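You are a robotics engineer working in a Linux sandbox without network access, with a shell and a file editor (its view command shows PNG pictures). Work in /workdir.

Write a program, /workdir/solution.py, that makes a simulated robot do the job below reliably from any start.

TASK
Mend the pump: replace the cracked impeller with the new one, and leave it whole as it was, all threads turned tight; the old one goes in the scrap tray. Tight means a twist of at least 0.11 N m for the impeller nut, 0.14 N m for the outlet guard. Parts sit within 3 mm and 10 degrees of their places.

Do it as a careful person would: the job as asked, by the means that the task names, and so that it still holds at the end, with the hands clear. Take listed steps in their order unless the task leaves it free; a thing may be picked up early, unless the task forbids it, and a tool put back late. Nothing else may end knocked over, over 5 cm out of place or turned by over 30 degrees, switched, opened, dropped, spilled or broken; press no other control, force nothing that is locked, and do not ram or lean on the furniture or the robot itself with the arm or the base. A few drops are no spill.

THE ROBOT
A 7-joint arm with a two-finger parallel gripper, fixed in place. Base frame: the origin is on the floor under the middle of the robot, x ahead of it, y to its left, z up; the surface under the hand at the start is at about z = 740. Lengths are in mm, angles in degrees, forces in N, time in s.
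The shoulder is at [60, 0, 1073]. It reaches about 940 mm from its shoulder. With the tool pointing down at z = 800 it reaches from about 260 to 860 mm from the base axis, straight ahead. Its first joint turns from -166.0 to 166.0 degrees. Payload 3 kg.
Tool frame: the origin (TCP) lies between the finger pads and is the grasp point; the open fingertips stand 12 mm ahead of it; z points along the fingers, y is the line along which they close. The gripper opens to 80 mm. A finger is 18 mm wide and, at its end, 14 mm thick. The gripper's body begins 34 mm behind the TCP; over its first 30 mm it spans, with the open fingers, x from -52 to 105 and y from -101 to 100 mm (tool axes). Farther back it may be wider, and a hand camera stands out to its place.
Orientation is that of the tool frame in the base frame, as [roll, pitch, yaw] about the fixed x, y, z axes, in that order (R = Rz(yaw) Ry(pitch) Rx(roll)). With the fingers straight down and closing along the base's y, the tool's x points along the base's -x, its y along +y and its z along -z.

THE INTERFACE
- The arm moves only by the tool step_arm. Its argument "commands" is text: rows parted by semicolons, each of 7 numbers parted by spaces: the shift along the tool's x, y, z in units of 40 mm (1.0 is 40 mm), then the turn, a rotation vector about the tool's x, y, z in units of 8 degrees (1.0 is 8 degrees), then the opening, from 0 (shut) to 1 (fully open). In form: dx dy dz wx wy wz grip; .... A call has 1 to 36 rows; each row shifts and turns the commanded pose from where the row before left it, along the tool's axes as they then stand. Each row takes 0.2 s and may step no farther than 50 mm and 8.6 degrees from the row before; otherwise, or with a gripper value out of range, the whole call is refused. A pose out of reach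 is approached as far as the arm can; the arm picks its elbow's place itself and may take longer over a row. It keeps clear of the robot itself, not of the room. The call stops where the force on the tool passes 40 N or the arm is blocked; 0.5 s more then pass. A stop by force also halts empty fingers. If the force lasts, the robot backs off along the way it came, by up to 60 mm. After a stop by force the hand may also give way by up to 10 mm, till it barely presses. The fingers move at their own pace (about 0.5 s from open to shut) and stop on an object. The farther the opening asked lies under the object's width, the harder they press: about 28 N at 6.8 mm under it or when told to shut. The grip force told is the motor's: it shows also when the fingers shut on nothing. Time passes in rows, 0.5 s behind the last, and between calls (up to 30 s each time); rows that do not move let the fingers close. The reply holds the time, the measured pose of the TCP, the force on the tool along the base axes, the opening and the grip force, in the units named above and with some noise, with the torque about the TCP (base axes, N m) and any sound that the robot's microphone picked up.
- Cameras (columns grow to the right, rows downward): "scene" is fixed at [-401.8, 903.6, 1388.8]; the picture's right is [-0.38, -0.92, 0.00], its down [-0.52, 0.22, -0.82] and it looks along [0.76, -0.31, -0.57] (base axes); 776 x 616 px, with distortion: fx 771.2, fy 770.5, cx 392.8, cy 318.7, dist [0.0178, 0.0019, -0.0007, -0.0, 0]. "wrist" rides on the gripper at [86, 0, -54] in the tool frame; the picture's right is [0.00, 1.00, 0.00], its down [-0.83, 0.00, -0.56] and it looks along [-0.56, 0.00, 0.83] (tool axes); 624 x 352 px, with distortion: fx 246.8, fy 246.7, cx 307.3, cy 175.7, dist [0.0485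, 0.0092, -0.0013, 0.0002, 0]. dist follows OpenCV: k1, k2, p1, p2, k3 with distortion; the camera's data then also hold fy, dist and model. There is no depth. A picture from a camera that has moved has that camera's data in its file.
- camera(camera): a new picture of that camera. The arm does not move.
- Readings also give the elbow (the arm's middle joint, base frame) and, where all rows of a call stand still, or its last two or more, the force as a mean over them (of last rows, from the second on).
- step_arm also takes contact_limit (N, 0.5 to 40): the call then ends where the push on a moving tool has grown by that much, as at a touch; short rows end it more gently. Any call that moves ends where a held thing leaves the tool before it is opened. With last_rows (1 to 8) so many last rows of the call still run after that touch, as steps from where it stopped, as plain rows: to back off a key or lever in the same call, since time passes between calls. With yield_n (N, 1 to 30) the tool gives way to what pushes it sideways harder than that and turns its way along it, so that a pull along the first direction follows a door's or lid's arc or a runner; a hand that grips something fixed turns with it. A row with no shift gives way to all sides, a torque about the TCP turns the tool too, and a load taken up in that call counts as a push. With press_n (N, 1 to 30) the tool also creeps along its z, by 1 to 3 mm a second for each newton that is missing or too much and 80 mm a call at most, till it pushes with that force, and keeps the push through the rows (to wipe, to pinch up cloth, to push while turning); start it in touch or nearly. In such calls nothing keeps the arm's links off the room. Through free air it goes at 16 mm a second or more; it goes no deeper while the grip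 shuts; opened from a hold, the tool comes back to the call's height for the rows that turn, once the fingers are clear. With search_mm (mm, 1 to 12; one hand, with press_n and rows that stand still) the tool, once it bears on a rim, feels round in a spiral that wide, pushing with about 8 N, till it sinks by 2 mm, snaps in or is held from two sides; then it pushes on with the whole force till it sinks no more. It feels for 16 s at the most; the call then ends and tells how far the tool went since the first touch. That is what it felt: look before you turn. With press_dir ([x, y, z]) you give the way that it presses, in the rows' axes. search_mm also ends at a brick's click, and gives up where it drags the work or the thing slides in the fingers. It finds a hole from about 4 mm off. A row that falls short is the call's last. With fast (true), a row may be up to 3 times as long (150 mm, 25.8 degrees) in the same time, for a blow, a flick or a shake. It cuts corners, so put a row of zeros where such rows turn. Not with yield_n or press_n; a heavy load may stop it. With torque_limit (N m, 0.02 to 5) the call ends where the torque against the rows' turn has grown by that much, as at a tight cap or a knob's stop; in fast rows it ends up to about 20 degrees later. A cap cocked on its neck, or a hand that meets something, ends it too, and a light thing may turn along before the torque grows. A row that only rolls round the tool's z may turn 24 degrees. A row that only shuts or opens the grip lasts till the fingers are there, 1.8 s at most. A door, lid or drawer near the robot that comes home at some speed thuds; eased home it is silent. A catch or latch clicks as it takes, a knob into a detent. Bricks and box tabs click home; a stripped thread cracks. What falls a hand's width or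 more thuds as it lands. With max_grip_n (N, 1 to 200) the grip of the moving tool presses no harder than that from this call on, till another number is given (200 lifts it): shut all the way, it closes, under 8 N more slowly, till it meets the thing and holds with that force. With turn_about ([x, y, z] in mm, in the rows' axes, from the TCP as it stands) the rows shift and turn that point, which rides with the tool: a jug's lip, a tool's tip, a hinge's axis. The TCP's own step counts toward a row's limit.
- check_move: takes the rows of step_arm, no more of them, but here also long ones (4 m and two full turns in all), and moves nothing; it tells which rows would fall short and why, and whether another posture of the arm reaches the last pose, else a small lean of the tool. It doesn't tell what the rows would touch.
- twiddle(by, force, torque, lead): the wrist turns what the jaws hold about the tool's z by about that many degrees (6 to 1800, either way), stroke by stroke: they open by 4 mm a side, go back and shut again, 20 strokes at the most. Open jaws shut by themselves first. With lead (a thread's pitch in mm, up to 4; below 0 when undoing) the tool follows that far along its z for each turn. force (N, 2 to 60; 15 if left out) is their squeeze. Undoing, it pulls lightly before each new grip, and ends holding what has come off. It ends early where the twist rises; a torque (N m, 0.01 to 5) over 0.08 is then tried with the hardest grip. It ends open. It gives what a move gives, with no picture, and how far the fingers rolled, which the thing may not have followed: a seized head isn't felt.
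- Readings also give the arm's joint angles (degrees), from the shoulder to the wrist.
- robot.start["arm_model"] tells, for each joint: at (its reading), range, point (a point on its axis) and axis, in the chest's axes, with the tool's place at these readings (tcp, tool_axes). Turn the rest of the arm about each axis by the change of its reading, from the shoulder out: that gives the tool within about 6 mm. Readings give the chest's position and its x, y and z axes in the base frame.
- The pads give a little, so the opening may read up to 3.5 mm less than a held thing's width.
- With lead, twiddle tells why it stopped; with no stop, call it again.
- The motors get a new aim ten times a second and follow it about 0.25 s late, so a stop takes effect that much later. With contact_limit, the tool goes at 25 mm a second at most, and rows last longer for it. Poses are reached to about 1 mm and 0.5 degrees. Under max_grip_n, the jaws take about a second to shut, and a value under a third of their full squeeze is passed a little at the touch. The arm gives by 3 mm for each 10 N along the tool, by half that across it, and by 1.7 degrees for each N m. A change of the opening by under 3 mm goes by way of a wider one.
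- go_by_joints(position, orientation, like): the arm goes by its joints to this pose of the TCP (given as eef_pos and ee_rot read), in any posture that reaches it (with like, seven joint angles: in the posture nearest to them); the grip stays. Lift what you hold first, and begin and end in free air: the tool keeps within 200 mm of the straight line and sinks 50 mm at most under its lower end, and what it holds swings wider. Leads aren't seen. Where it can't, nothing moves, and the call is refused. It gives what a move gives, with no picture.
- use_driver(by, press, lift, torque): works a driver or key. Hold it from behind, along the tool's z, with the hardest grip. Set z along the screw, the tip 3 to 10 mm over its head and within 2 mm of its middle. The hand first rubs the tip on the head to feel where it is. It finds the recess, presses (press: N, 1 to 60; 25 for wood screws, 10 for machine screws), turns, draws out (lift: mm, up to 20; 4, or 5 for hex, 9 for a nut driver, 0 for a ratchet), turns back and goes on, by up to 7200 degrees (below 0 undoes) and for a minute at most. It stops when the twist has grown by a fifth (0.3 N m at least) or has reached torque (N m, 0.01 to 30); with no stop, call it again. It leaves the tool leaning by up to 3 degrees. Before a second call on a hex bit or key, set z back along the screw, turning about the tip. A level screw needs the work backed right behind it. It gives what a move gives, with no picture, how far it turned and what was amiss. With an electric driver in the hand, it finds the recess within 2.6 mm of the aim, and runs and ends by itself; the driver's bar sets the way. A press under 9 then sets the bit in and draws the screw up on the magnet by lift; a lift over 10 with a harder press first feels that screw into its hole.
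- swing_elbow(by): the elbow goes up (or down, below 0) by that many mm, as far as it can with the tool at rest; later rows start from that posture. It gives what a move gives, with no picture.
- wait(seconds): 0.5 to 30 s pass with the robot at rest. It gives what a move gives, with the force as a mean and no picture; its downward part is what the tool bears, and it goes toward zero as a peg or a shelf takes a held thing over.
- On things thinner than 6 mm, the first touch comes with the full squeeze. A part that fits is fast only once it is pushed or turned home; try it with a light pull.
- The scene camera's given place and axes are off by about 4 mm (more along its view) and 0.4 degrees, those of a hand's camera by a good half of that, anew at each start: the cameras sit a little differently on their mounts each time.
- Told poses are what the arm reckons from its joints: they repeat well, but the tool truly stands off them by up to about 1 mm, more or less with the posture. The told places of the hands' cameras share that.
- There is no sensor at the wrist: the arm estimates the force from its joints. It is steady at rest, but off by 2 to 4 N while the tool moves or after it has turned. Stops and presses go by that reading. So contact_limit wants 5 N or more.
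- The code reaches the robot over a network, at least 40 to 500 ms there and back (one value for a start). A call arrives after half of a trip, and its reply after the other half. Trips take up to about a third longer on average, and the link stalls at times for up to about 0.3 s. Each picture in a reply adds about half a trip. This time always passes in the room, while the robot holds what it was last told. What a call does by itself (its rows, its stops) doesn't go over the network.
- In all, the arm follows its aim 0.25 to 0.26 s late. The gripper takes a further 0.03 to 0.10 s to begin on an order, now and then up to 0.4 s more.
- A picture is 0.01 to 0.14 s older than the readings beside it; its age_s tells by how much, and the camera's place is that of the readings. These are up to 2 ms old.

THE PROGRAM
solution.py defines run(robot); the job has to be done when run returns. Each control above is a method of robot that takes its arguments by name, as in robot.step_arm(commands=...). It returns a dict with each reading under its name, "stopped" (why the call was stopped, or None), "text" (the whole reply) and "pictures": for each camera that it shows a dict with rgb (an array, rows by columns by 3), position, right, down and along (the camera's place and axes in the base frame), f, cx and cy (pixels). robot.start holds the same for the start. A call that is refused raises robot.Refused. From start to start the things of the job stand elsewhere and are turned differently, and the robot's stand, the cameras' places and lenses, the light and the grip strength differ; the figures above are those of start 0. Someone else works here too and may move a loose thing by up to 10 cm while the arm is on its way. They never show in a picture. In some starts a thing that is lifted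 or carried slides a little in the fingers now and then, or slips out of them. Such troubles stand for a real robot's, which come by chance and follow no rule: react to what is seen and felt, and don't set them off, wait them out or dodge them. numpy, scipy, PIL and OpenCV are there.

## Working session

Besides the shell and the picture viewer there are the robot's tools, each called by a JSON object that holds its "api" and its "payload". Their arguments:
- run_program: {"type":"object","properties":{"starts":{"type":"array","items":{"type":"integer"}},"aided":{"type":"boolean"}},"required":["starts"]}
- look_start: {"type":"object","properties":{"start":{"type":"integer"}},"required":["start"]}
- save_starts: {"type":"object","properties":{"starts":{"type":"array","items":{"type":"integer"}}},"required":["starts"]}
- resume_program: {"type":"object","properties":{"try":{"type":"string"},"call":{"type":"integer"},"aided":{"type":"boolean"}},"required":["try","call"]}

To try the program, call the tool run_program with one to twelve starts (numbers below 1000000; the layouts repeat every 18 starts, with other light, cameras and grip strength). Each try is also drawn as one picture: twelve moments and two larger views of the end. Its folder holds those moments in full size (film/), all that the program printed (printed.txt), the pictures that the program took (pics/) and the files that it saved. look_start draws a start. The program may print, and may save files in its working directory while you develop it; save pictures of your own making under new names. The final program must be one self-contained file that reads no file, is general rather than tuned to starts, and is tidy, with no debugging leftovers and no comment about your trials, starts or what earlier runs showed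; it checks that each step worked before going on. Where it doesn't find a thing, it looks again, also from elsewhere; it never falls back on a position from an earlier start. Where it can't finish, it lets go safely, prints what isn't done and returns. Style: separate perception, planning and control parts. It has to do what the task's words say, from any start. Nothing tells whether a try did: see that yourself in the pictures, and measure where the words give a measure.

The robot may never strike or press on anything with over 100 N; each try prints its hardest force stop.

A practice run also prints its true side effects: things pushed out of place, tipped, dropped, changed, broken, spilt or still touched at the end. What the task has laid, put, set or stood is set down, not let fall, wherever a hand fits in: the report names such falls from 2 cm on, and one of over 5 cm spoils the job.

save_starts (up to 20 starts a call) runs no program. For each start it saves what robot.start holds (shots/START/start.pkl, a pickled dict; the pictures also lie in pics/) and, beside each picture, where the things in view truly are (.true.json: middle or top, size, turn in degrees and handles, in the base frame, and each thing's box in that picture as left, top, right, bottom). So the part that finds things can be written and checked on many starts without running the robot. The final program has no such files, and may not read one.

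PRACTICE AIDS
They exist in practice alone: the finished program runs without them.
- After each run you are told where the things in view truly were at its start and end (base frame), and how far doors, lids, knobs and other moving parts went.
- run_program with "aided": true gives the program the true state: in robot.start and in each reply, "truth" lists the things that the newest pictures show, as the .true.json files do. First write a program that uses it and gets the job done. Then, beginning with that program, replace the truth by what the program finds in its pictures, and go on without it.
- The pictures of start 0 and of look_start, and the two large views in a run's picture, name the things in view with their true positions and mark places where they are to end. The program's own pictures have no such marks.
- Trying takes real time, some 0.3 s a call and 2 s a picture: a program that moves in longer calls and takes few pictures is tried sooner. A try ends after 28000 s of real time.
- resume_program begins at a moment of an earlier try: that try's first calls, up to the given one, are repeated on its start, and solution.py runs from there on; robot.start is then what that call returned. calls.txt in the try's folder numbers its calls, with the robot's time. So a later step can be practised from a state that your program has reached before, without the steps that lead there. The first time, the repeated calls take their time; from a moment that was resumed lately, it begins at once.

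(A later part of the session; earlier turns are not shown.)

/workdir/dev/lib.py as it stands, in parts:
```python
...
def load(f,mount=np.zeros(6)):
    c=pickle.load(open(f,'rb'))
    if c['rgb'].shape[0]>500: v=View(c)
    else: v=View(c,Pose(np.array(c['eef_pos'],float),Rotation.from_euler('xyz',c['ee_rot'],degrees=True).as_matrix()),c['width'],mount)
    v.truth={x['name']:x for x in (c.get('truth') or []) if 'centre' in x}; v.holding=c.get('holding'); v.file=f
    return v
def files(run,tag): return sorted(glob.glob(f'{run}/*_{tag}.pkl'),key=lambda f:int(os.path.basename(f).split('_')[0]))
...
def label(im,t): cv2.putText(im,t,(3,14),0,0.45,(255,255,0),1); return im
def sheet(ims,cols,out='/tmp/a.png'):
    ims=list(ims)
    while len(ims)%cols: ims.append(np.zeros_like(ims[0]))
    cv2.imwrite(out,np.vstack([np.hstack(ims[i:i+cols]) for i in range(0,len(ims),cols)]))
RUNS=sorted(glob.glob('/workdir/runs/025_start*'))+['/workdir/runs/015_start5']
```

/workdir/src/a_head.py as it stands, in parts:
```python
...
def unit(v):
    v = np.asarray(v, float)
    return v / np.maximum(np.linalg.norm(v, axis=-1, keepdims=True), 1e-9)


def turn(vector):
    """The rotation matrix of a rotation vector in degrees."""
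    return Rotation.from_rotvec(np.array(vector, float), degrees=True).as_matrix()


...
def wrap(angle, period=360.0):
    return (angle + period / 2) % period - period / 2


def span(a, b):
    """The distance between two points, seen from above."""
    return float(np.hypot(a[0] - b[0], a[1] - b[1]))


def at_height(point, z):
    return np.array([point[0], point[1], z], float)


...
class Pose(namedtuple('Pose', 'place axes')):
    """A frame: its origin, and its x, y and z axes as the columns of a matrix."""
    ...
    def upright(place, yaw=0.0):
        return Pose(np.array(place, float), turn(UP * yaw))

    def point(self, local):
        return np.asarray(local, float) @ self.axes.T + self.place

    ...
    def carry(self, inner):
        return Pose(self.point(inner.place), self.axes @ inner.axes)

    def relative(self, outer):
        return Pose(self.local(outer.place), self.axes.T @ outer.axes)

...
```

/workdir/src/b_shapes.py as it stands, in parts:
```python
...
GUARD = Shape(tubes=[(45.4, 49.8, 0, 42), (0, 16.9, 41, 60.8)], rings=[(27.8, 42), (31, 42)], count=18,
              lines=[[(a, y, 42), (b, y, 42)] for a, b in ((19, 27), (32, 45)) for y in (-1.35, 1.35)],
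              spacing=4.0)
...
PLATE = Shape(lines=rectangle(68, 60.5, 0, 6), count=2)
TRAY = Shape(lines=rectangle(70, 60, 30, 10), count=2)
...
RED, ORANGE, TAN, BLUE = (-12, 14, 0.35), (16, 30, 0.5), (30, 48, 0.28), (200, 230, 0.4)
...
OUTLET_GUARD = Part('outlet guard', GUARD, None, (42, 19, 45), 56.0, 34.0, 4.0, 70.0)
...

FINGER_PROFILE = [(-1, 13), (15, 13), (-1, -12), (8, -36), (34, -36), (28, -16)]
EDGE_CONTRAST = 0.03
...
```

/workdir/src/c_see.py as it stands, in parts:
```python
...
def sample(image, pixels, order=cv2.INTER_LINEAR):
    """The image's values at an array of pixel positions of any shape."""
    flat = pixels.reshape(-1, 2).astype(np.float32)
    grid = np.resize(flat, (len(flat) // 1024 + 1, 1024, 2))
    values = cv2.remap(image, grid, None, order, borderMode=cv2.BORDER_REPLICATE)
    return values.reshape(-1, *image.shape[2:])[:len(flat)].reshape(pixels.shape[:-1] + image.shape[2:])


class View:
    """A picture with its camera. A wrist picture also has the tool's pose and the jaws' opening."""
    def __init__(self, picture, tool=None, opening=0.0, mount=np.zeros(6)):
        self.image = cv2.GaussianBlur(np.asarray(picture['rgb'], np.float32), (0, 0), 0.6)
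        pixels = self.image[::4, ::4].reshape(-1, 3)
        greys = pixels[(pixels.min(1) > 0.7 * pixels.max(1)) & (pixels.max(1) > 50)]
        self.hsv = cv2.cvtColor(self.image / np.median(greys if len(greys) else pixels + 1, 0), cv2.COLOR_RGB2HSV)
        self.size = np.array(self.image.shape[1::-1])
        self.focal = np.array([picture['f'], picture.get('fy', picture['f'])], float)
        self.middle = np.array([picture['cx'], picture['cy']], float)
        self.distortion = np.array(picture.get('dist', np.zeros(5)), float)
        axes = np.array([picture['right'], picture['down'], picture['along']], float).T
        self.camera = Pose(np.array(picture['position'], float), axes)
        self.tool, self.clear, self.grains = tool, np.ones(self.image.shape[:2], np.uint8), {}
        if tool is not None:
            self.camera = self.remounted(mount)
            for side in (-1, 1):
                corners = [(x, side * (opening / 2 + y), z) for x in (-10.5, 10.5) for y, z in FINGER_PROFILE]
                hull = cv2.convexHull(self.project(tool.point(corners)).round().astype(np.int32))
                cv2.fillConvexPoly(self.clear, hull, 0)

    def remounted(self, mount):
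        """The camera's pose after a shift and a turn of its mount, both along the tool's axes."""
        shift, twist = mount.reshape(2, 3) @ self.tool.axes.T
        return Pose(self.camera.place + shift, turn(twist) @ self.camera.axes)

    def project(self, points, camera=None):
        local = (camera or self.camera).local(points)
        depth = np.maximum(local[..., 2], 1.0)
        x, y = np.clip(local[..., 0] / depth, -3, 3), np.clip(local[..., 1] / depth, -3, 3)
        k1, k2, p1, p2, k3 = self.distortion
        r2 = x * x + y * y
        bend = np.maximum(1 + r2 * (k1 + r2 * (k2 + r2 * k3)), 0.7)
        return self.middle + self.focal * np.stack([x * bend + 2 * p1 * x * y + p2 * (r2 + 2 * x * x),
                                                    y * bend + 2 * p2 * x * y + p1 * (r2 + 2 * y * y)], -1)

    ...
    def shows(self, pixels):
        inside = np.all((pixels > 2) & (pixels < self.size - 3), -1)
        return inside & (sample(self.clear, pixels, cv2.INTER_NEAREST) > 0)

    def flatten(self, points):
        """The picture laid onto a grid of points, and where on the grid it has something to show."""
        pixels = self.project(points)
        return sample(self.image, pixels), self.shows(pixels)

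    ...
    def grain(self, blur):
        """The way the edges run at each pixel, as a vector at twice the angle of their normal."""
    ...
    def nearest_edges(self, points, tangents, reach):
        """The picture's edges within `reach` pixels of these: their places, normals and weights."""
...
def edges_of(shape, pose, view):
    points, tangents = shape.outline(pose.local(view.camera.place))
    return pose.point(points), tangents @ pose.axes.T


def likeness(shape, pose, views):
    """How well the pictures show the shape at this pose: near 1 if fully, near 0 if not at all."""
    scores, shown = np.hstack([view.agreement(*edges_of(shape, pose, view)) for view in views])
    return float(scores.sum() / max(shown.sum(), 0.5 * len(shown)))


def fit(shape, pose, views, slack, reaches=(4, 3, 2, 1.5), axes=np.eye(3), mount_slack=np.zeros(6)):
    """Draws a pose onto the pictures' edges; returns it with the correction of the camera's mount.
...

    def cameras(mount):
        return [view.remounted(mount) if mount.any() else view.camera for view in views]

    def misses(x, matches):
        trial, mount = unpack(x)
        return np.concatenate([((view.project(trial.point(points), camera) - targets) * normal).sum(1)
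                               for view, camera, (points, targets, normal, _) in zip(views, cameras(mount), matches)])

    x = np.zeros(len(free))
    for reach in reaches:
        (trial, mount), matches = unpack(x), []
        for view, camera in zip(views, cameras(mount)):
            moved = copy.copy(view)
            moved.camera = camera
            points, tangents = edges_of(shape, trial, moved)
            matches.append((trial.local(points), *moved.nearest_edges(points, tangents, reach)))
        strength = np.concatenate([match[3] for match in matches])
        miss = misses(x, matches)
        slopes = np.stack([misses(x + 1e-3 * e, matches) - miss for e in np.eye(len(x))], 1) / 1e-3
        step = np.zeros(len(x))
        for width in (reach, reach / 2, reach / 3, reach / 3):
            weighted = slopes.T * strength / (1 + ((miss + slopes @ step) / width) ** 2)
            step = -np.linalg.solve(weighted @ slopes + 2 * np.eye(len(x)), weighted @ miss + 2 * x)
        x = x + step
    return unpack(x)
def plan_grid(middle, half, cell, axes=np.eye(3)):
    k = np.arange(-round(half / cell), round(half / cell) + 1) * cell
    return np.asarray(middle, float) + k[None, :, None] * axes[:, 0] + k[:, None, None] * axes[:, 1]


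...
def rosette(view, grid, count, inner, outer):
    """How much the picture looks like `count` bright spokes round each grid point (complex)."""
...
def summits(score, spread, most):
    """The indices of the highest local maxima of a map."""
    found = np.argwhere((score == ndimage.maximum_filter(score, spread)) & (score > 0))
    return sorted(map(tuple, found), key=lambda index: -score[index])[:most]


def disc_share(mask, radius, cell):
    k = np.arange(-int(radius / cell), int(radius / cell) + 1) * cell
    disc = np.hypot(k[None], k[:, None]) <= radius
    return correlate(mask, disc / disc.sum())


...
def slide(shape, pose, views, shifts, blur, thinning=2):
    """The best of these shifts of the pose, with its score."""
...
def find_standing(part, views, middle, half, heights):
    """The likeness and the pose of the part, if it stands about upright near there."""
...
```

View /workdir/start0/pics/000_scene.png

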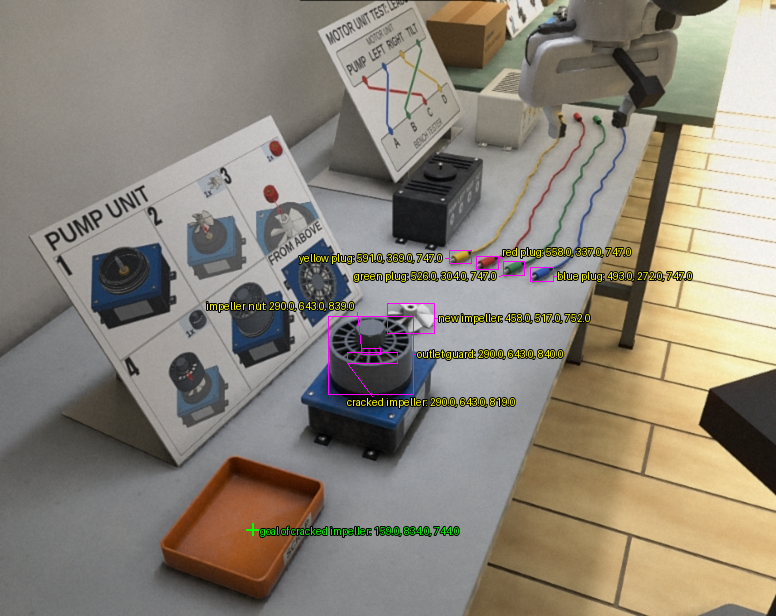

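```bash
cd /workdir; ls runs runs/025_start10 shots/3 shots/3/pics; cat shots/3/pics/*scene*true.json | python3 -c "
import json,sys
d=json.load(sys.stdin)
for x in (d if isinstance(d,list) else d.get('things',d)): print(x)"; cat dev/test_find.py
```

```text
runs:
002_start0
003_start0
004_start0
005_start0
006_start0
007_start0
008_start0
009_start0
010_start0
011_start0
012_start0
013_start0
014_start1
014_start2
014_start3
014_start4
015_start4
015_start5
015_start8
016_start2
016_start4
016_start8
017_start4
018_start4
019_start4
021_start4
021_start8
022_start0
023_start0
024_start5
025_start10
025_start11
025_start12
025_start13
025_start14
025_start15
025_start16
025_start4
025_start6
025_start7
025_start8
025_start9

runs/025_start10:
00_survey.pkl
01_scene.pkl
02_survey.pkl
03_survey.pkl
04_cal.pkl
05_cal.pkl
06_cal.pkl
07_cal.pkl
08_cal.pkl
09_pre_ard.pkl
10_lift_ard.pkl
11_above_ard.pkl
12_down_ard.pkl
13_put_ard.pkl
14_scene.pkl
15_open.pkl
16_open.pkl
17_open.pkl
18_pre_nut.pkl
19_lift_nut.pkl
20_above_nut.pkl
21_down_nut.pkl
22_put_nut.pkl
23_scene.pkl
24_far_ler.pkl
25_near_ler.pkl
26_pre_ler.pkl
27_grip_ler.pkl
28_lift_ler.pkl
29_scene.pkl
30_lift_ler.pkl
31_above_ler.pkl
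32_down_ler.pkl
33_put_ler.pkl
34_scene.pkl
35_shaft.pkl
36_scene.pkl
37_far_ler.pkl
38_near_ler.pkl
39_pre_ler.pkl
40_grip_ler.pkl
41_lift_ler.pkl
42_over_imp.pkl
43_in_imp.pkl
44_fitted.pkl
45_scene.pkl
46_far_nut.pkl
47_near_nut.pkl
48_pre_nut.pkl
49_grip_nut.pkl
50_lift_nut.pkl
51_over_nut.pkl
52_low_nut.pkl
53_touch_nut.pkl
54_done_nut.pkl
55_scene.pkl
56_far_ard.pkl
57_near_ard.pkl
58_pre_ard.pkl
59_grip_ard.pkl
60_lift_ard.pkl
61_over_ard.pkl
62_low_ard.pkl
63_touch_ard.pkl
64_stall.pkl
65_stall.pkl
66_stall.pkl
67_stall.pkl
68_stall.pkl
69_stall.pkl
70_done_ard.pkl
71_scene.pkl
calls.txt
film
film.png
log.txt
pics
printed.txt
solution.py

shots/3:
pics
start.pkl

shots/3/pics:
000_scene.json
000_scene.png
000_scene.true.json
000_wrist.json
000_wrist.png
000_wrist.true.json
{'name': 'new impeller', 'centre': [586.0, 529.0, 752.0], 'size': [72.0, 69.0, 25.0], 'yaw': -29.0, 'tilt': 0, 'foot_top_z': [740.0, 765.0], 'box': [553, 434, 600, 468]}
{'name': 'impeller nut', 'centre': [431.0, 573.0, 839.0], 'size': [24.0, 22.0, 14.0], 'yaw': -45.0, 'tilt': 0, 'foot_top_z': [832.0, 846.0], 'box': [468, 382, 481, 386]}
{'name': 'outlet guard', 'centre': [431.0, 573.0, 840.0], 'size': [101.0, 101.0, 60.0], 'yaw': -45.0, 'tilt': 0, 'foot_top_z': [810.0, 871.0], 'box': [442, 357, 509, 418]}
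{'name': 'cracked impeller', 'centre': [431.0, 573.0, 819.0], 'size': [72.0, 69.0, 25.0], 'yaw': -45.0, 'tilt': 0, 'foot_top_z': [807.0, 832.0], 'box': [454, 386, 495, 393]}
{'name': 'scrap tray', 'top': [239.0, 629.0, 744.0], 'size': [134.0, 114.0], 'yaw': -35.0}
{'name': 'scrap tray', 'centre': [239.0, 629.0, 755.0], 'size': [140.0, 120.0, 30.0], 'yaw': -35.0, 'tilt': 0, 'foot_top_z': [740.0, 770.0], 'box': [297, 365, 406, 442]}
import sys; sys.path.insert(0,'/workdir/dev')
from lib import *
MT=pickle.load(open('dev/mounts.pkl','rb'))
PARTS={p.name:p for p in (OUTLET_GUARD,IMPELLER_NUT,OLD_IMPELLER,NEW_IMPELLER)}
CASES=[('survey','new impeller',300),('survey','outlet guard',300),('scene','new impeller',300),('scene','outlet guard',300),('scene','impeller nut',200),('far_ler','new impeller',120),('near_ler','new impeller',120),('far_ler','cracked impeller',60),('put_ler','cracked impeller',80),('far_nut','impeller nut',120),('near_nut','impeller nut',120),('pre_nut','impeller nut',30),('open','impeller nut',30),('far_ard','outlet guard',120),('near_ard','outlet guard',60),('pre_ard','outlet guard',30),('fitted','new impeller',20),('done_nut','impeller nut',20)]
rng=np.random.default_rng(0)
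for tag,name,half in CASES:
    R=[]; bad=[]; t0=time.time()
    for run in RUNS:
        for f in files(run,tag)[:3]:
            v=load(f,MT[run][1]); t=v.truth.get(name)
            if not t or t['tilt']>3 or (name=='impeller nut' and tag=='scene' and t['centre'][2]>760): continue
            T=tpose(t)
            if np.mean(v.shows(v.project(T.point(PARTS[name].shape.points))))<0.7: continue
            if tag in('far_ler','near_ler') and span(v.tool.place,T.place)>60: continue
            sc,p=find_standing(PARTS[name],[v],T.place+np.r_[rng.uniform(-.5,.5,2)*half,0],half,[T.place[2]])
            e=999 if p is None else span(p.place,T.place); c=PARTS[name].shape.count
            ey=0 if p is None or c==1 else abs(wrap(p.yaw-T.yaw,360/c))
            if e>(20 if tag=='scene' else 4): bad.append((f[14:],round(sc,2),round(e)))
            else: R.append((sc,e,ey))
    R=np.array(R); print(tag,name,len(R),'score',np.percentile(R[:,0],[0,10,50]),'err',np.percentile(R[:,1],[50,100]),'yaw',R[:,2].max().round(1),f'{(time.time()-t0)/len(R):.2f}s',len(bad),bad[:4])
```

```bash
cd /workdir; cat > /tmp/m.py <<'E'
import sys; sys.path.insert(0,'/workdir/dev')
from lib import *
ims=[]
for run in (RUNS[0],RUNS[4]):
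    ims.append([load(f).image[:,:,::-1].clip(0,255).astype(np.uint8) for f in files(run,'survey')])
sheet([ims[j][i] for i in range(3) for j in range(2)],2)
E
python3 /tmp/m.py; cat > /tmp/l.py <<'E'
import json,numpy as np,pickle
U=np.array([1,-1])/2**.5; V=np.array([1,1])/2**.5
for s in range(18):
    d=json.load(open(f'/workdir/shots/{s}/pics/000_scene.true.json'))
    T={x['name']:x for x in d if 'centre' in x}; g=np.array(T['outlet guard']['centre'][:2])
    st=pickle.load(open(f'/workdir/shots/{s}/start.pkl','rb'))
    o=[]
    for n in ('new impeller','scrap tray'):
        if n in T: p=np.array(T[n]['centre'][:2]); o.append((int((p-g)@U),int((p-g)@V),T[n]['yaw']))
        else: o.append(None)
    print(s,g,int(np.hypot(*(g-[60,0]))),int(np.degrees(np.arctan2(g[1],g[0]-60))),o,np.round(st['eef_pos']),np.round(st['pictures']['scene']['position']))
E
python3 /tmp/l.py
```

```text
Traceback (most recent call last):
  File "/tmp/l.py", line 5, in <module>
    T={x['name']:x for x in d if 'centre' in x}; g=np.array(T['outlet guard']['centre'][:2])
                                                            ~^^^^^^^^^^^^^^^^
KeyError: 'outlet guard'
```

View /tmp/a.png

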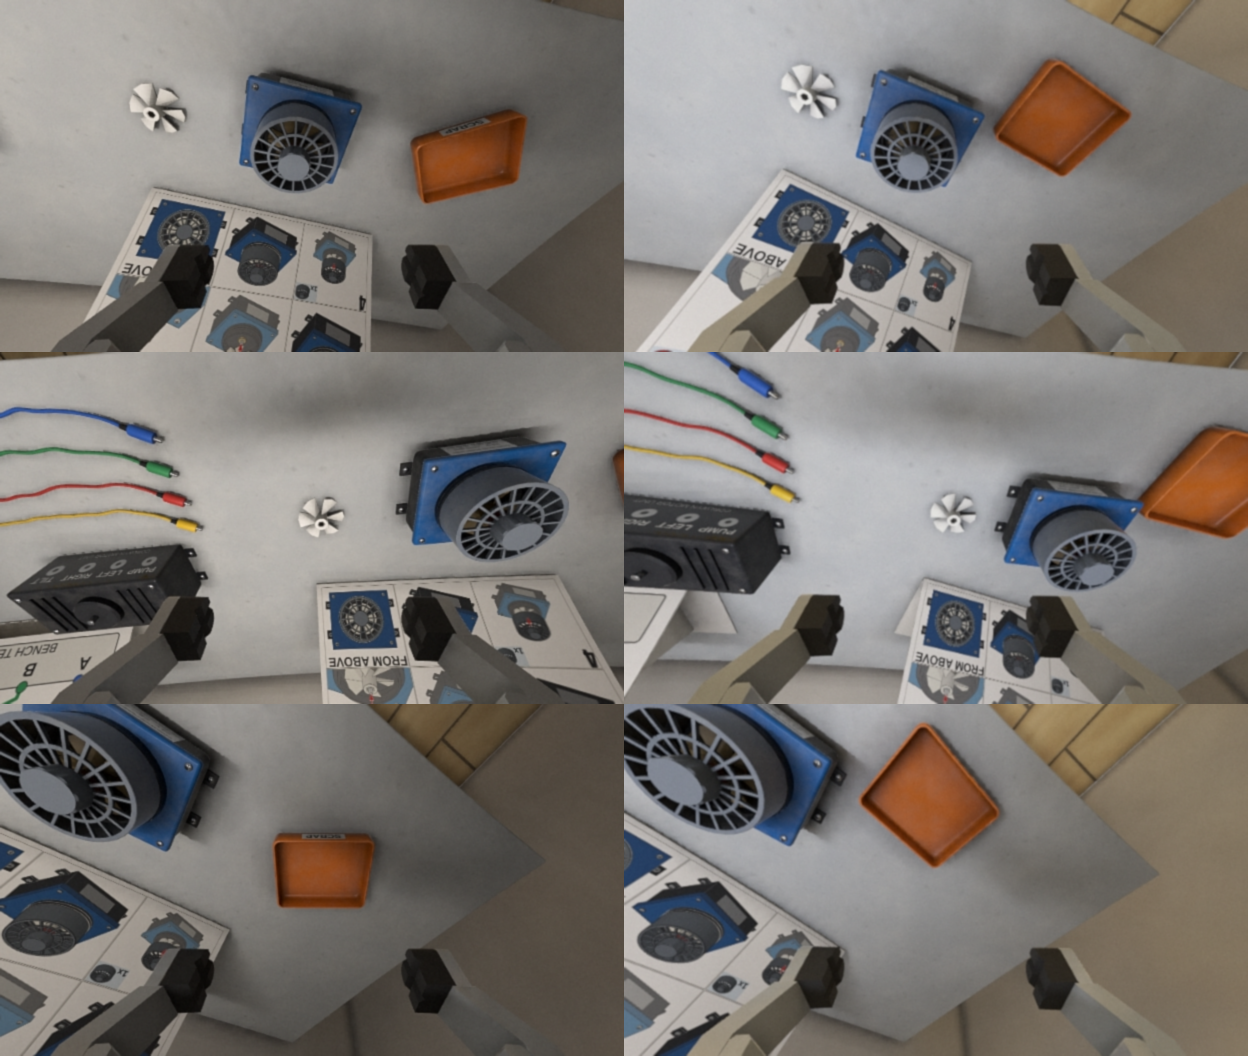

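```bash
cd /workdir; cat > /tmp/l.py <<'E'
import json,numpy as np,pickle,glob
U=np.array([1,-1])/2**.5; V=np.array([1,1])/2**.5
for s in range(18):
    T={}; vis=[]
    for k in (s,s+18,s+36):
      for f in glob.glob(f'/workdir/shots/{k}/pics/000_*.true.json'):
        d={x['name']:x for x in json.load(open(f)) if 'centre' in x}; T.update(d)
        if 'outlet guard' in d: vis.append(f'{k}{f[-15]}')
    if 'outlet guard' not in T: print(s,'none'); continue
    g=np.array(T['outlet guard']['centre'][:2])
    st=pickle.load(open(f'/workdir/shots/{s}/start.pkl','rb'))
    o=[]
    for n in ('new impeller','scrap tray'):
        if n in T: p=np.array(T[n]['centre'][:2]); o.append((int((p-g)@U),int((p-g)@V),T[n]['yaw']))
        else: o.append(None)
    print(s,g,int(np.hypot(*(g-[60,0]))),int(np.degrees(np.arctan2(g[1],g[0]-60))),o,np.round(st['eef_pos']),np.round(st['pictures']['scene']['position']),vis)
E
python3 /tmp/l.py
```

```text
0 none
1 none
2 none
3 none
4 none
5 none
6 none
7 none
8 none
9 none
10 none
11 none
12 none
13 none
14 none
15 none
16 none
17 none
```

```bash
cd /workdir; ls shots shots/0 shots/0/pics; head -c 600 shots/3/pics/000_scene.true.json
```

```text
shots:
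0
1
10
11
12
13
14
15
16
17
18
19
2
20
21
22
23
24
25
26
27
28
29
3
30
31
32
33
34
35
4
40
44
5
6
7
8
9

shots/0:
pics
start.pkl

shots/0/pics:
000_scene.json
000_scene.png
000_scene.true.json
000_wrist.json
000_wrist.png
000_wrist.true.json
{"time_s": 0.0, "things": [{"name": "new impeller", "centre": [586.0, 529.0, 752.0], "size": [72.0, 69.0, 25.0], "yaw": -29.0, "tilt": 0, "foot_top_z": [740.0, 765.0], "box": [553, 434, 600, 468]}, {"name": "impeller nut", "centre": [431.0, 573.0, 839.0], "size": [24.0, 22.0, 14.0], "yaw": -45.0, "tilt": 0, "foot_top_z": [832.0, 846.0], "box": [468, 382, 481, 386]}, {"name": "outlet guard", "centre": [431.0, 573.0, 840.0], "size": [101.0, 101.0, 60.0], "yaw": -45.0, "tilt": 0, "foot_top_z": [810.0, 871.0], "box": [442, 357, 509, 418]}, {"name": "cracked impeller", "centre": [431.0, 573.0, 819.
```

```bash
cd /workdir; sed -i "s/json.load(open(f)) if/json.load(open(f))['things'] if/" /tmp/l.py; python3 /tmp/l.py
```

```text
0 [290. 643.] 682 70 [(207, 29, -13.0), None] [ 368.  316. 1048.] [-402.  904. 1389.] ['0w', '0s', '18w', '18s']
1 [290. 643.] 682 70 [(91, -109, -128.0), None] [ 312.  372. 1146.] [-473.  819. 1884.] ['1w', '1s', '19w', '19s']
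2 [431. 573.] 682 57 [(179, -50, 89.0), (-226, -92, -27.0)] [  15.  519. 1109.] [ 356. -161. 1451.] ['2w', '2s', '20w', '20s']
3 [431. 573.] 682 57 [(140, 78, -29.0), (-175, -96, -35.0)] [ 216.  471. 1130.] [ 336. -464. 1581.] ['3w', '3s', '21w', '21s']
4 [219. 643.] 662 76 [(132, -18, 163.0), None] [-189.  364. 1072.] [-530.  616. 1561.] ['4w', '4s', '22w', '22s', '40w', '40s']
5 [360. 714.] 774 67 [(220, 48, -37.0), None] [ 416.  238. 1056.] [-235.  756. 1569.] ['5w', '5s', '23w', '23s']
6 [396. 537.] 633 57 [(273, 28, 107.0), None] [ 387.  166. 1093.] [-591.  286. 1579.] ['6w', '6s', '24w', '24s']
7 [290. 502.] 552 65 [(153, -10, 7.0), (-180, -72, -56.0)] [ 423.  330. 1100.] [ 320. -208. 1390.] ['7w', '7s', '25w', '25s']
8 [255. 608.] 638 72 [(163, 10, 100.0), None] [-137.  352. 1156.] [-466.  626. 1610.] ['8w', '8s', '26w', '26s', '44w', '44s']
9 [467. 608.] 731 56 [(141, 26, -128.0), None] [ 277.  459. 1137.] [-441.  549. 1740.] ['9w', '9s', '27w', '27s']
10 [361. 502.] 585 59 [(195, 30, -47.0), None] [ 409.  228. 1069.] [ 657. -111. 1344.] ['10w', '10s', '28w', '28s']
11 [325. 467.] 536 60 [(289, -45, -19.0), (-232, -81, -59.0)] [ 354.  332. 1070.] [-686.  408. 1663.] ['11w', '11s', '29w', '29s']
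12 [325. 608.] 663 66 [(183, 27, 5.0), None] [  56.  433. 1075.] [ 384.  113. 1600.] ['12w', '12s', '30w', '30s']
13 [325. 537.] 598 63 [(196, -11, 41.0), (-205, -42, -51.0)] [ 152.  434. 1062.] [ 362.   33. 1602.] ['13w', '13s', '31w', '31s']
14 [360. 714.] 774 67 [(153, 17, -52.0), None] [ 153.  342. 1088.] [-182.  885. 1630.] ['14w', '14s', '32w', '32s']
15 [290. 643.] 682 70 [(223, -48, -179.0), None] [ 314.  463. 1108.] [-282.  674. 1649.] ['15w', '15s', '33w', '33s']
16 [325. 537.] 598 63 [(302, 29, -140.0), None] [ 370.  290. 1142.] [-348.  548. 1574.] ['16w', '16s', '34w', '34s']
17 [360. 644.] 710 65 [(274, 111, 158.0), None] [ 194.  502. 1079.] [-135.  874. 1583.] ['17w', '17s', '35w', '35s']
```

```bash
cd /workdir; python3 - <<'E'
import re
s=open('src/b_shapes.py').read()
s=s.replace("""FINGER_PROFILE =""","""# Heights over the bench; the bench itself is measured, starting from its nominal height.
NOMINAL_BENCH, PLATE_TOP, COLLAR_TOP, SHAFT_TIP, TRAY_FLOOR = 740.0, 60.0, 82.0, 101.0, 4.0
SHOULDER = np.array([60.0, 0.0, 1073.0])

FINGER_PROFILE =""")
open('src/b_shapes.py','w').write(s)
E
cat > src/d_find.py <<'E'


def find_pump(view, level):
    """The likeness and the pose of each guard that the picture may show on a blue plate, best first."""
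    grid = plan_grid(at_height(SHOULDER, level + PLATE_TOP), 900, 6)
    blue = disc_share(view.tinted(grid, BLUE)[0], 80, 6) - 0.03
    found = [find_standing(OUTLET_GUARD, [view], grid[index], 60, [level + OUTLET_GUARD.seat])
             for index in summits(blue, 21, 6)]
    return sorted((guard for guard in found if guard[0] > 0.15), key=lambda guard: -guard[0])


def spoke_wave(view, pose, half):
    """The middle of the guard's grille near this pose, and its spokes' turn as a complex wave."""
    lift, inner, outer = OUTLET_GUARD.spokes
    grid = plan_grid(pose.point([0, 0, lift]), half + outer, 0.75)
    wave = rosette(view, grid, GUARD.count, inner, outer)
    near = np.linalg.norm(grid - pose.point([0, 0, lift]), axis=-1) <= half
    best = np.unravel_index(np.argmax(abs(wave) * near), near.shape)
    return grid[best], wave[best]


def calibrate(views, guard, height_slack):
    """From views all round the fitted guard: its pose, and how the wrist camera sits on its mount."""
    middles, waves = zip(*(spoke_wave(view, guard, 15) for view in views))
    system = np.vstack([np.c_[np.eye(2), -view.tool.axes[:2, :2]] for view in views])
    x, y, *bias = np.linalg.lstsq(system, np.array(middles)[:, :2].ravel(), rcond=None)[0]
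    mount = np.r_[bias, np.zeros(4)]
    guard = Pose.upright([x, y, guard.place[2]], np.degrees(np.angle(sum(waves))) / GUARD.count)
    guard, rest = fit(GUARD, guard, [view.moved(mount) for view in views], [3, 3, height_slack, 0, 0, 5],
                      (4, 3, 2, 1.5, 1.5), mount_slack=[2, 2, 2, 0.25, 0.25, 0.25])
    return guard, mount + rest


def find_plate(views, middle):
    pose = max((slide(PLATE, Pose.upright(middle, spin), views, np.zeros((1, 3)), 1.0) for spin in range(0, 180, 2)),
               key=lambda trial: trial[0])[1]
    return fit(PLATE, pose, views, [0, 0, 1, 0, 0, 3])[0]


def find_tray(views, middle, half, level):
    """The likeness and the pose of the tray, if it stands near there."""
    grid, best = plan_grid(at_height(middle, level + TRAY.height / 2), half + 70, 4), (0.0, None)
    tinted, shown = np.sum([view.tinted(grid, ORANGE) for view in views], 0)
    shifts = plan_grid(np.zeros(3), 24, 3).reshape(-1, 3)
    for index in summits(disc_share(tinted / np.maximum(shown, 1), 75, 4) - 0.2, 25, 3):
        pose = max((slide(TRAY, Pose.upright(at_height(grid[index], level), spin), views, shifts, 1.5)
                    for spin in range(0, 180, 5)), key=lambda trial: trial[0])[1]
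        pose, _ = fit(TRAY, pose, views, [4, 4, 0, 0, 0, 4])
        best = max(best, (likeness(TRAY, pose, views), pose), key=lambda trial: trial[0])
    return best


def bare_bench(views, grid, pump):
    """Where on the grid any picture shows the plain bench top that lies round the pump."""
    cell = np.linalg.norm(grid[0, 1] - grid[0, 0])
    around = abs(np.linalg.norm(grid - pump.place, axis=-1) - 160) < 60
    bare = np.zeros(grid.shape[:2], bool)
    for view in views:
        pixels = view.project(grid)
        tone = np.log(sample(cv2.GaussianBlur(view.image, (0, 0), 1.5), pixels) + 8)
        edges = cv2.dilate(np.linalg.norm(view.grain(0), axis=-1), np.ones((3, 3)))
        steep = grid[..., 2] - view.camera.place[2] < -0.45 * np.linalg.norm(grid - view.camera.place, axis=-1)
        plain = view.shows(pixels) & steep & (sample(edges, pixels) < 0.35)
        if (plain & around).sum() * cell ** 2 < 5000:
            continue
        tone -= np.median(tone[plain & around], 0)
        plain &= (np.ptp(tone, axis=-1) < 0.13) & (abs(tone.mean(-1)) < 0.7)
        patches, _ = ndimage.label(ndimage.distance_transform_edt(plain) * cell > 14)
        sizes = np.bincount(patches[around], minlength=patches.max() + 1) * cell ** 2
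        bare |= ndimage.distance_transform_edt(~((patches > 0) & (sizes[patches] > 1200))) * cell <= 14
    return bare


def find_held(part, view, hold):
    """The likeness of the part in the fingers, and its pose in the tool's frame; `hold` is the last one."""
    shape, tool = part.shape, view.tool
    spins = np.arange(-180 / shape.count, 180 / shape.count, 120 / shape.radius) if shape.count > 1 else [0.0]
    shifts = np.array([(x, 0, z) for x in np.arange(-3, 3.1, 1.0) for z in np.arange(-4, 12.1, 1.0)]) @ tool.axes.T
    pose = max((slide(shape, tool.carry(hold).carry(Pose.upright([0, 0, 0], spin)), [view], shifts, 1.5)
                for spin in spins), key=lambda trial: trial[0])[1]
    pose, _ = fit(shape, pose, [view], [1.5, 1, 3, 1, 3, 5 * (shape.count > 1)], (5, 4, 3, 2, 2), tool.axes)
    return likeness(shape, pose, [view]), tool.relative(pose)
E
python3 - <<'E'
s=open('/workdir/src/c_see.py').read()
s=s.replace('''    def project(self, points, camera=None):''','''    def moved(self, mount):
        view = copy.copy(self)
        view.camera = self.remounted(mount) if mount.any() else self.camera
        return view

    def project(self, points, camera=None):''')
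s=s.replace('''        for view, camera in zip(views, cameras(mount)):
            moved = copy.copy(view)
            moved.camera = camera
            points, tangents = edges_of(shape, trial, moved)
            matches.append((trial.local(points), *moved.nearest_edges(points, tangents, reach)))
''','''        for view in (view.moved(mount) for view in views):
            points, tangents = edges_of(shape, trial, view)
            matches.append((trial.local(points), *view.nearest_edges(points, tangents, reach)))
''')
s=s.replace('''    def cameras(mount):
        return [view.remounted(mount) if mount.any() else view.camera for view in views]

''','')
s=s.replace('''        return np.concatenate([((view.project(trial.point(points), camera) - targets) * normal).sum(1)
                               for view, camera, (points, targets, normal, _) in zip(views, cameras(mount), matches)])
''','''        return np.concatenate([((view.moved(mount).project(trial.point(points)) - targets) * normal).sum(1)
                               for view, (points, targets, normal, _) in zip(views, matches)])
''')
s=s.replace('''    def project(self, points, camera=None):
        local = (camera or self.camera).local(points)''','''    def project(self, points):
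        local = self.camera.local(points)''')
s=s.replace('''        if tool is not None:
            self.camera = self.remounted(mount)
''','''        if tool is not None:
            self.camera = self.moved(mount).camera
''')
s=s.replace('''    def remounted(self, mount):
        """The camera's pose after a shift and a turn of its mount, both along the tool's axes."""
        shift, twist = mount.reshape(2, 3) @ self.tool.axes.T
        return Pose(self.camera.place + shift, turn(twist) @ self.camera.axes)

    def moved(self, mount):
        view = copy.copy(self)
        view.camera = self.remounted(mount) if mount.any() else self.camera
        return view
''','''    def moved(self, mount):
        """This view after a shift and a turn of the camera's mount, both along the tool's axes."""
        if not mount.any():
            return self
        view, (shift, twist) = copy.copy(self), mount.reshape(2, 3) @ self.tool.axes.T
        view.camera = Pose(self.camera.place + shift, turn(twist) @ self.camera.axes)
        return view
''')
open('/workdir/src/c_see.py','w').write(s)
E
cat > dev/test_pump.py <<'E'
import sys; sys.path.insert(0,'/workdir/dev')
from lib import *
for s in sorted(int(d) for d in os.listdir('/workdir/shots')):
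    st=pickle.load(open(f'/workdir/shots/{s}/start.pkl','rb')); T={x['name']:x for x in json.load(open(f'/workdir/shots/{s}/pics/000_scene.true.json'))['things'] if 'centre' in x}
    g=T['outlet guard']['centre']; t0=time.time(); o=[]
    tool=Pose(np.array(st['eef_pos'],float),Rotation.from_euler('xyz',st['ee_rot'],degrees=True).as_matrix())
    for v in (View(st['pictures']['scene']),View(st['pictures']['wrist'],tool,80)):
        o.append([(round(sc,2),round(span(p.place,g))) for sc,p in find_pump(v,740)])
    print(s,o,round(time.time()-t0,1))
E
python3 dev/test_pump.py
```

```text
0 [[(np.float64(0.63), 4), (np.float64(0.63), 4), (np.float64(0.63), 4)], []] 0.8
1 [[(np.float64(0.64), 1)], [(np.float64(0.72), 3)]] 0.3
2 [[(np.float64(0.66), 3)], [(np.float64(0.42), 4)]] 0.3
3 [[(np.float64(0.58), 11), (np.float64(0.58), 11)], [(np.float64(0.51), 3), (np.float64(0.51), 3)]] 0.5
4 [[(np.float64(0.66), 13)], []] 0.3
5 [[(np.float64(0.67), 6)], []] 0.3
6 [[(np.float64(0.64), 5), (np.float64(0.64), 5)], [(np.float64(0.49), 4), (np.float64(0.26), 270)]] 0.4
7 [[(np.float64(0.68), 11)], []] 0.5
8 [[(np.float64(0.66), 6)], []] 0.5
9 [[(np.float64(0.6), 8)], [(np.float64(0.55), 4)]] 0.4
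10 [[(np.float64(0.66), 6), (np.float64(0.66), 6)], [(np.float64(0.75), 1), (np.float64(0.75), 1), (np.float64(0.75), 1), (np.float64(0.75), 1), (np.float64(0.75), 1)]] 0.4
11 [[(np.float64(0.61), 18)], [(np.float64(0.73), 2), (np.float64(0.73), 2), (np.float64(0.73), 2)]] 0.4
12 [[(np.float64(0.71), 4), (np.float64(0.71), 4)], [(np.float64(0.52), 4), (np.float64(0.52), 4)]] 0.8
13 [[(np.float64(0.7), 4)], [(np.float64(0.58), 5), (np.float64(0.17), 142), (np.float64(0.17), 142)]] 0.4
14 [[(np.float64(0.66), 4), (np.float64(0.66), 4), (np.float64(0.66), 4)], [(np.float64(0.58), 2)]] 0.4
15 [[(np.float64(0.67), 9)], [(np.float64(0.72), 7)]] 0.3
16 [[(np.float64(0.68), 7)], [(np.float64(0.7), 2), (np.float64(0.7), 2)]] 0.4
17 [[(np.float64(0.68), 2)], [(np.float64(0.54), 1)]] 0.4
18 [[(np.float64(0.61), 6)], []] 0.5
19 [[(np.float64(0.69), 7)], []] 0.6
20 [[(np.float64(0.61), 8), (np.float64(0.61), 8), (np.float64(0.61), 8)], [(np.float64(0.43), 1), (np.float64(0.43), 1), (np.float64(0.43), 1), (np.float64(0.43), 1)]] 0.7
21 [[(np.float64(0.69), 8)], [(np.float64(0.4), 1)]] 0.3
22 [[(np.float64(0.7), 3)], [(np.float64(0.66), 3), (np.float64(0.66), 3), (np.float64(0.66), 3)]] 0.5
23 [[(np.float64(0.63), 5)], []] 0.3
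24 [[(np.float64(0.7), 3), (np.float64(0.7), 3)], []] 0.6
25 [[(np.float64(0.7), 7)], [(np.float64(0.58), 1)]] 0.3
26 [[(np.float64(0.66), 11), (np.float64(0.66), 11)], [(np.float64(0.7), 4), (np.float64(0.7), 4), (np.float64(0.7), 4), (np.float64(0.7), 4), (np.float64(0.7), 4)]] 0.5
27 [[(np.float64(0.68), 11), (np.float64(0.68), 11)], [(np.float64(0.52), 2)]] 0.5
28 [[(np.float64(0.65), 6), (np.float64(0.65), 6), (np.float64(0.65), 6)], [(np.float64(0.55), 3)]] 0.4
29 [[(np.float64(0.63), 16), (np.float64(0.63), 16)], [(np.float64(0.55), 3)]] 0.7
30 [[(np.float64(0.66), 14)], [(np.float64(0.4), 0), (np.float64(0.4), 0)]] 0.4
31 [[(np.float64(0.68), 1), (np.float64(0.68), 1)], []] 0.4
32 [[(np.float64(0.59), 9), (np.float64(0.59), 9)], [(np.float64(0.59), 5), (np.float64(0.59), 5)]] 0.6
33 [[(np.float64(0.61), 3)], []] 0.4
34 [[(np.float64(0.67), 9)], [(np.float64(0.52), 2)]] 0.3
35 [[(np.float64(0.69), 5)], []] 0.7
40 [[(np.float64(0.69), 4)], []] 0.5
44 [[(np.float64(0.67), 4), (np.float64(0.67), 4)], [(np.float64(0.69), 2), (np.float64(0.69), 2), (np.float64(0.69), 2), (np.float64(0.69), 2)]] 0.4
```

```bash
cd /workdir; python3 - <<'E'
s=open('/workdir/src/c_see.py').read()
s=s.replace('''    found = np.argwhere((score == ndimage.maximum_filter(score, spread)) & (score > 0))
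    return sorted(map(tuple, found), key=lambda index: -score[index])[:most]
''','''    score = score - 1e-6 * np.linspace(0, 1, score.size).reshape(score.shape)
    found = np.argwhere((score == ndimage.maximum_filter(score, spread)) & (score > 1e-4))
    return sorted(map(tuple, found), key=lambda index: -score[index])[:most]


def likeliest(trials):
    """The best of some (score, pose) pairs; (0, None) if none scores."""
    return max([(0.0, None), *trials], key=lambda trial: trial[0])
''')
open('/workdir/src/c_see.py','w').write(s)
s=open('/workdir/src/d_find.py').read()
s=s.replace('''    """The likeness and the pose of each guard that the picture may show on a blue plate, best first."""''','''    """The likeness and the pose of the guard, where the picture shows one over a blue plate."""''')
s=s.replace('''    found = [find_standing(OUTLET_GUARD, [view], grid[index], 60, [level + OUTLET_GUARD.seat])
             for index in summits(blue, 21, 6)]
    return sorted((guard for guard in found if guard[0] > 0.15), key=lambda guard: -guard[0])
''','''    return likeliest(find_standing(OUTLET_GUARD, [view], grid[index], 60, [level + OUTLET_GUARD.seat])
                     for index in summits(blue, 21, 6))
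''')
open('/workdir/src/d_find.py','w').write(s)
E
cat > dev/test_map.py <<'E'
import sys; sys.path.insert(0,'/workdir/dev')
from lib import *
MT=pickle.load(open('dev/mounts.pkl','rb')); ims=[]
for run in RUNS:
    t0=time.time(); V=[load(f) for f in files(run,'cal')]; t=V[0].truth['outlet guard']
    g,m=calibrate(V,Pose.upright([t['centre'][0]+3,t['centre'][1]-2,810]),8)
    g0,m=calibrate(V,g._replace(place=at_height(g.place,810)),0)
    V=[load(f,m) for f in files(run,'cal')]; S=[load(f,m) for f in files(run,'survey')]; sc=load(files(run,'scene')[0])
    pl=find_plate(V+S[:1],at_height(g.place,800)); t1=time.time()
    s,tr=find_tray(S,g.place,400,740); t2=time.time(); T={}
    for v in S+[sc]: T.update(v.truth)
    s2,tr2=find_tray([sc],g.place,400,740)
    grid=plan_grid(at_height(g.place,740),450,3); b=bare_bench(S+V[:1]+[sc],grid,Pose.upright(grid[150,150]))
    tt=T.get('scrap tray')
    print(run[-7:],g.place-[*t['centre'][:2],810],round(pl.yaw,1),'tray',round(s,2),tr.place[:2]-tt['centre'][:2] if tt else tr.place,round(wrap(tr.yaw-(tt['yaw'] if tt else 0),180),1),'scene',round(s2,2),round(span(tr2.place,tr.place)),round(t1-t0,1),round(t2-t1,1),round(time.time()-t2,1))
    im=sum(v.flatten(grid)[0]*v.flatten(grid)[1][...,None] for v in S)/np.maximum(1,sum(v.flatten(grid)[1] for v in S))[...,None]
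    im=im[:,:,::-1].copy(); im[b]=im[b]*0.6+np.array([0,90,0]); ims.append(np.ascontiguousarray(im[::-1].clip(0,255).astype(np.uint8)))
sheet(ims[:12],4)
E
python3 dev/test_map.py
```

```text
start10 [ 0.05  0.03 -1.38] 135.4 tray 0.93 [-1.62 -0.2 ] -0.3 scene 0.87 0 0.5 0.4 0.3
start11 [ 0.05 -0.57 -0.49] 135.4 tray 0.94 [ 0.83 -1.9 ] 0.3 scene 0.96 15 0.4 0.3 0.3
start12 [ 0.07 -0.01 -3.33] 135.3 tray 0.89 [-0.92  0.44] 0.2 scene 0.53 23 0.5 0.4 0.3
start13 [ 0.47  0.3  -3.78] 136.1 tray 0.92 [-0.33 -1.65] -0.4 scene 0.79 3 0.4 0.3 0.3
start14 [-0.51  0.15 -3.44] 135.6 tray 0.94 [-0.65 -0.96] -0.5 scene 0.92 4 0.4 0.3 0.3
start15 [-0.64  0.48  3.93] 136.1 tray 0.88 [ 0.11 -0.74] -0.5 scene 0.91 11 0.4 0.3 0.3
start16 [ 0.23  0.32 -0.4 ] 135.5 tray 0.89 [ 0.04 -2.57] 0.1 scene 0.96 7 0.5 0.4 0.3
_start4 [0.12 0.48 1.11] 136.3 tray 0.91 [-0.64 -1.22] -0.8 scene 0.95 11 0.5 0.4 0.3
_start6 [0.1  0.14 2.6 ] 135.4 tray 0.93 [-0.44  3.31] 0.2 scene 0.95 1 0.5 0.4 0.3
_start7 [ 0.2  -0.17 -3.02] 136.0 tray 0.94 [ 0.33 -1.35] 0.3 scene 0.91 12 0.4 0.4 0.3
_start8 [ 0.27 -0.34  1.04] 136.2 tray 0.93 [ 1.8  -3.61] -0.2 scene 0.93 7 0.5 0.4 0.3
_start9 [-0.19 -0.03 -0.29] 135.7 tray 0.91 [-0.01 -3.  ] 0.7 scene 0.92 13 0.5 0.4 0.3
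_start5 [-0.17  1.19 -0.87] 136.7 tray 0.93 [-0.59 -0.33] -1.5 scene 0.91 7 0.5 0.4 0.3
```

View /tmp/a.png

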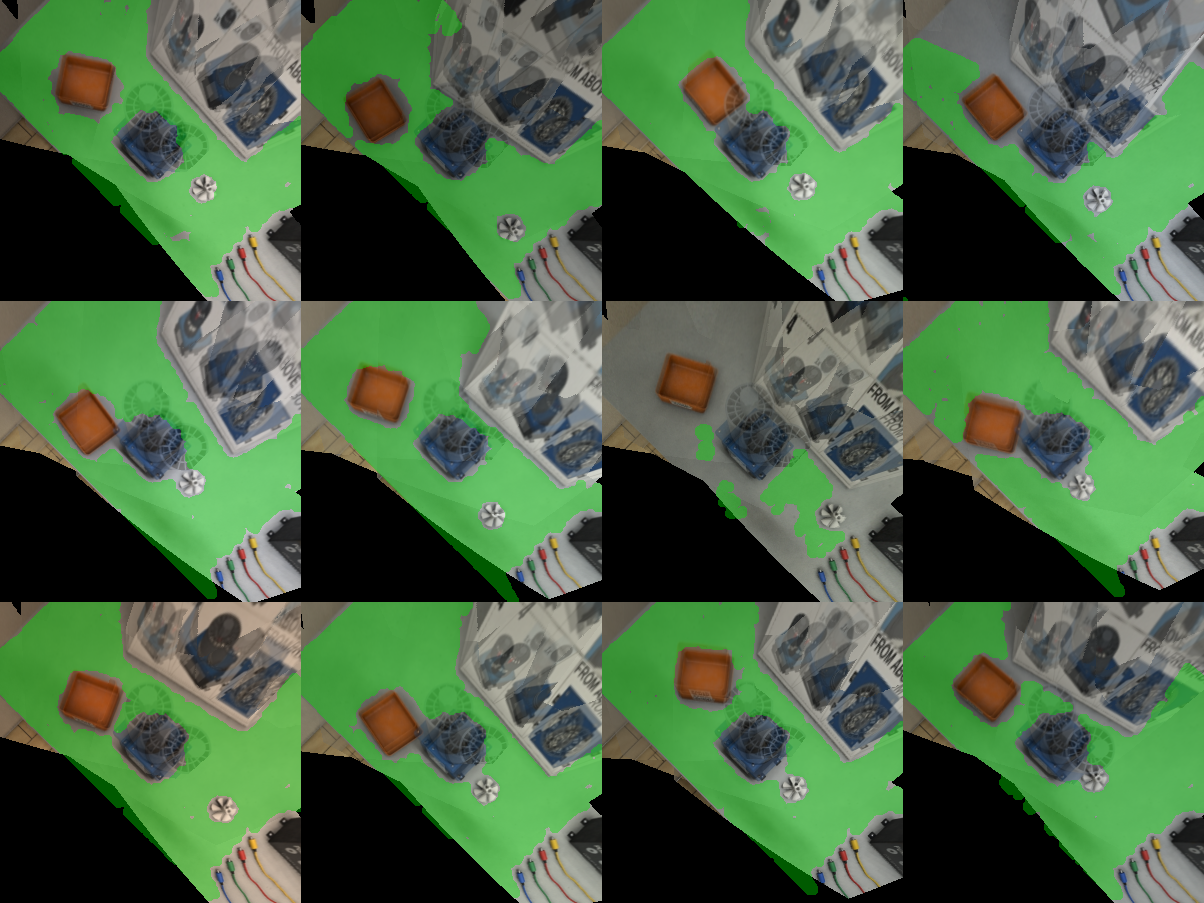

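```bash
cd /workdir; python3 - <<'E'
s=open('/workdir/src/d_find.py').read()
a=s.index('        pixels = view.project(grid)\n        tone'); b=s.index('        tone -= np.median')
s=s[:a]+'''        pixels, tones = view.project(grid), np.log(cv2.GaussianBlur(view.image, (0, 0), 1.3) + 15)
        slopes = np.linalg.norm([cv2.Sobel(tones, -1, *d) / 8 for d in ((1, 0), (0, 1))], axis=0).mean(-1)
        tone, slope = sample(tones, pixels), sample(cv2.dilate(slopes, np.ones((3, 3))), pixels)
        plain = view.shows(pixels) & (unit(view.camera.place - grid)[..., 2] > 0.45)
        if (plain & around).sum() * cell ** 2 < 10000:
            continue
        plain &= slope < 0.008 + 2 * np.percentile(slope[plain & around], 25)
'''+s[b:]
open('/workdir/src/d_find.py','w').write(s)
E
python3 dev/test_map.py >/dev/null
```

```text
(no output)
```

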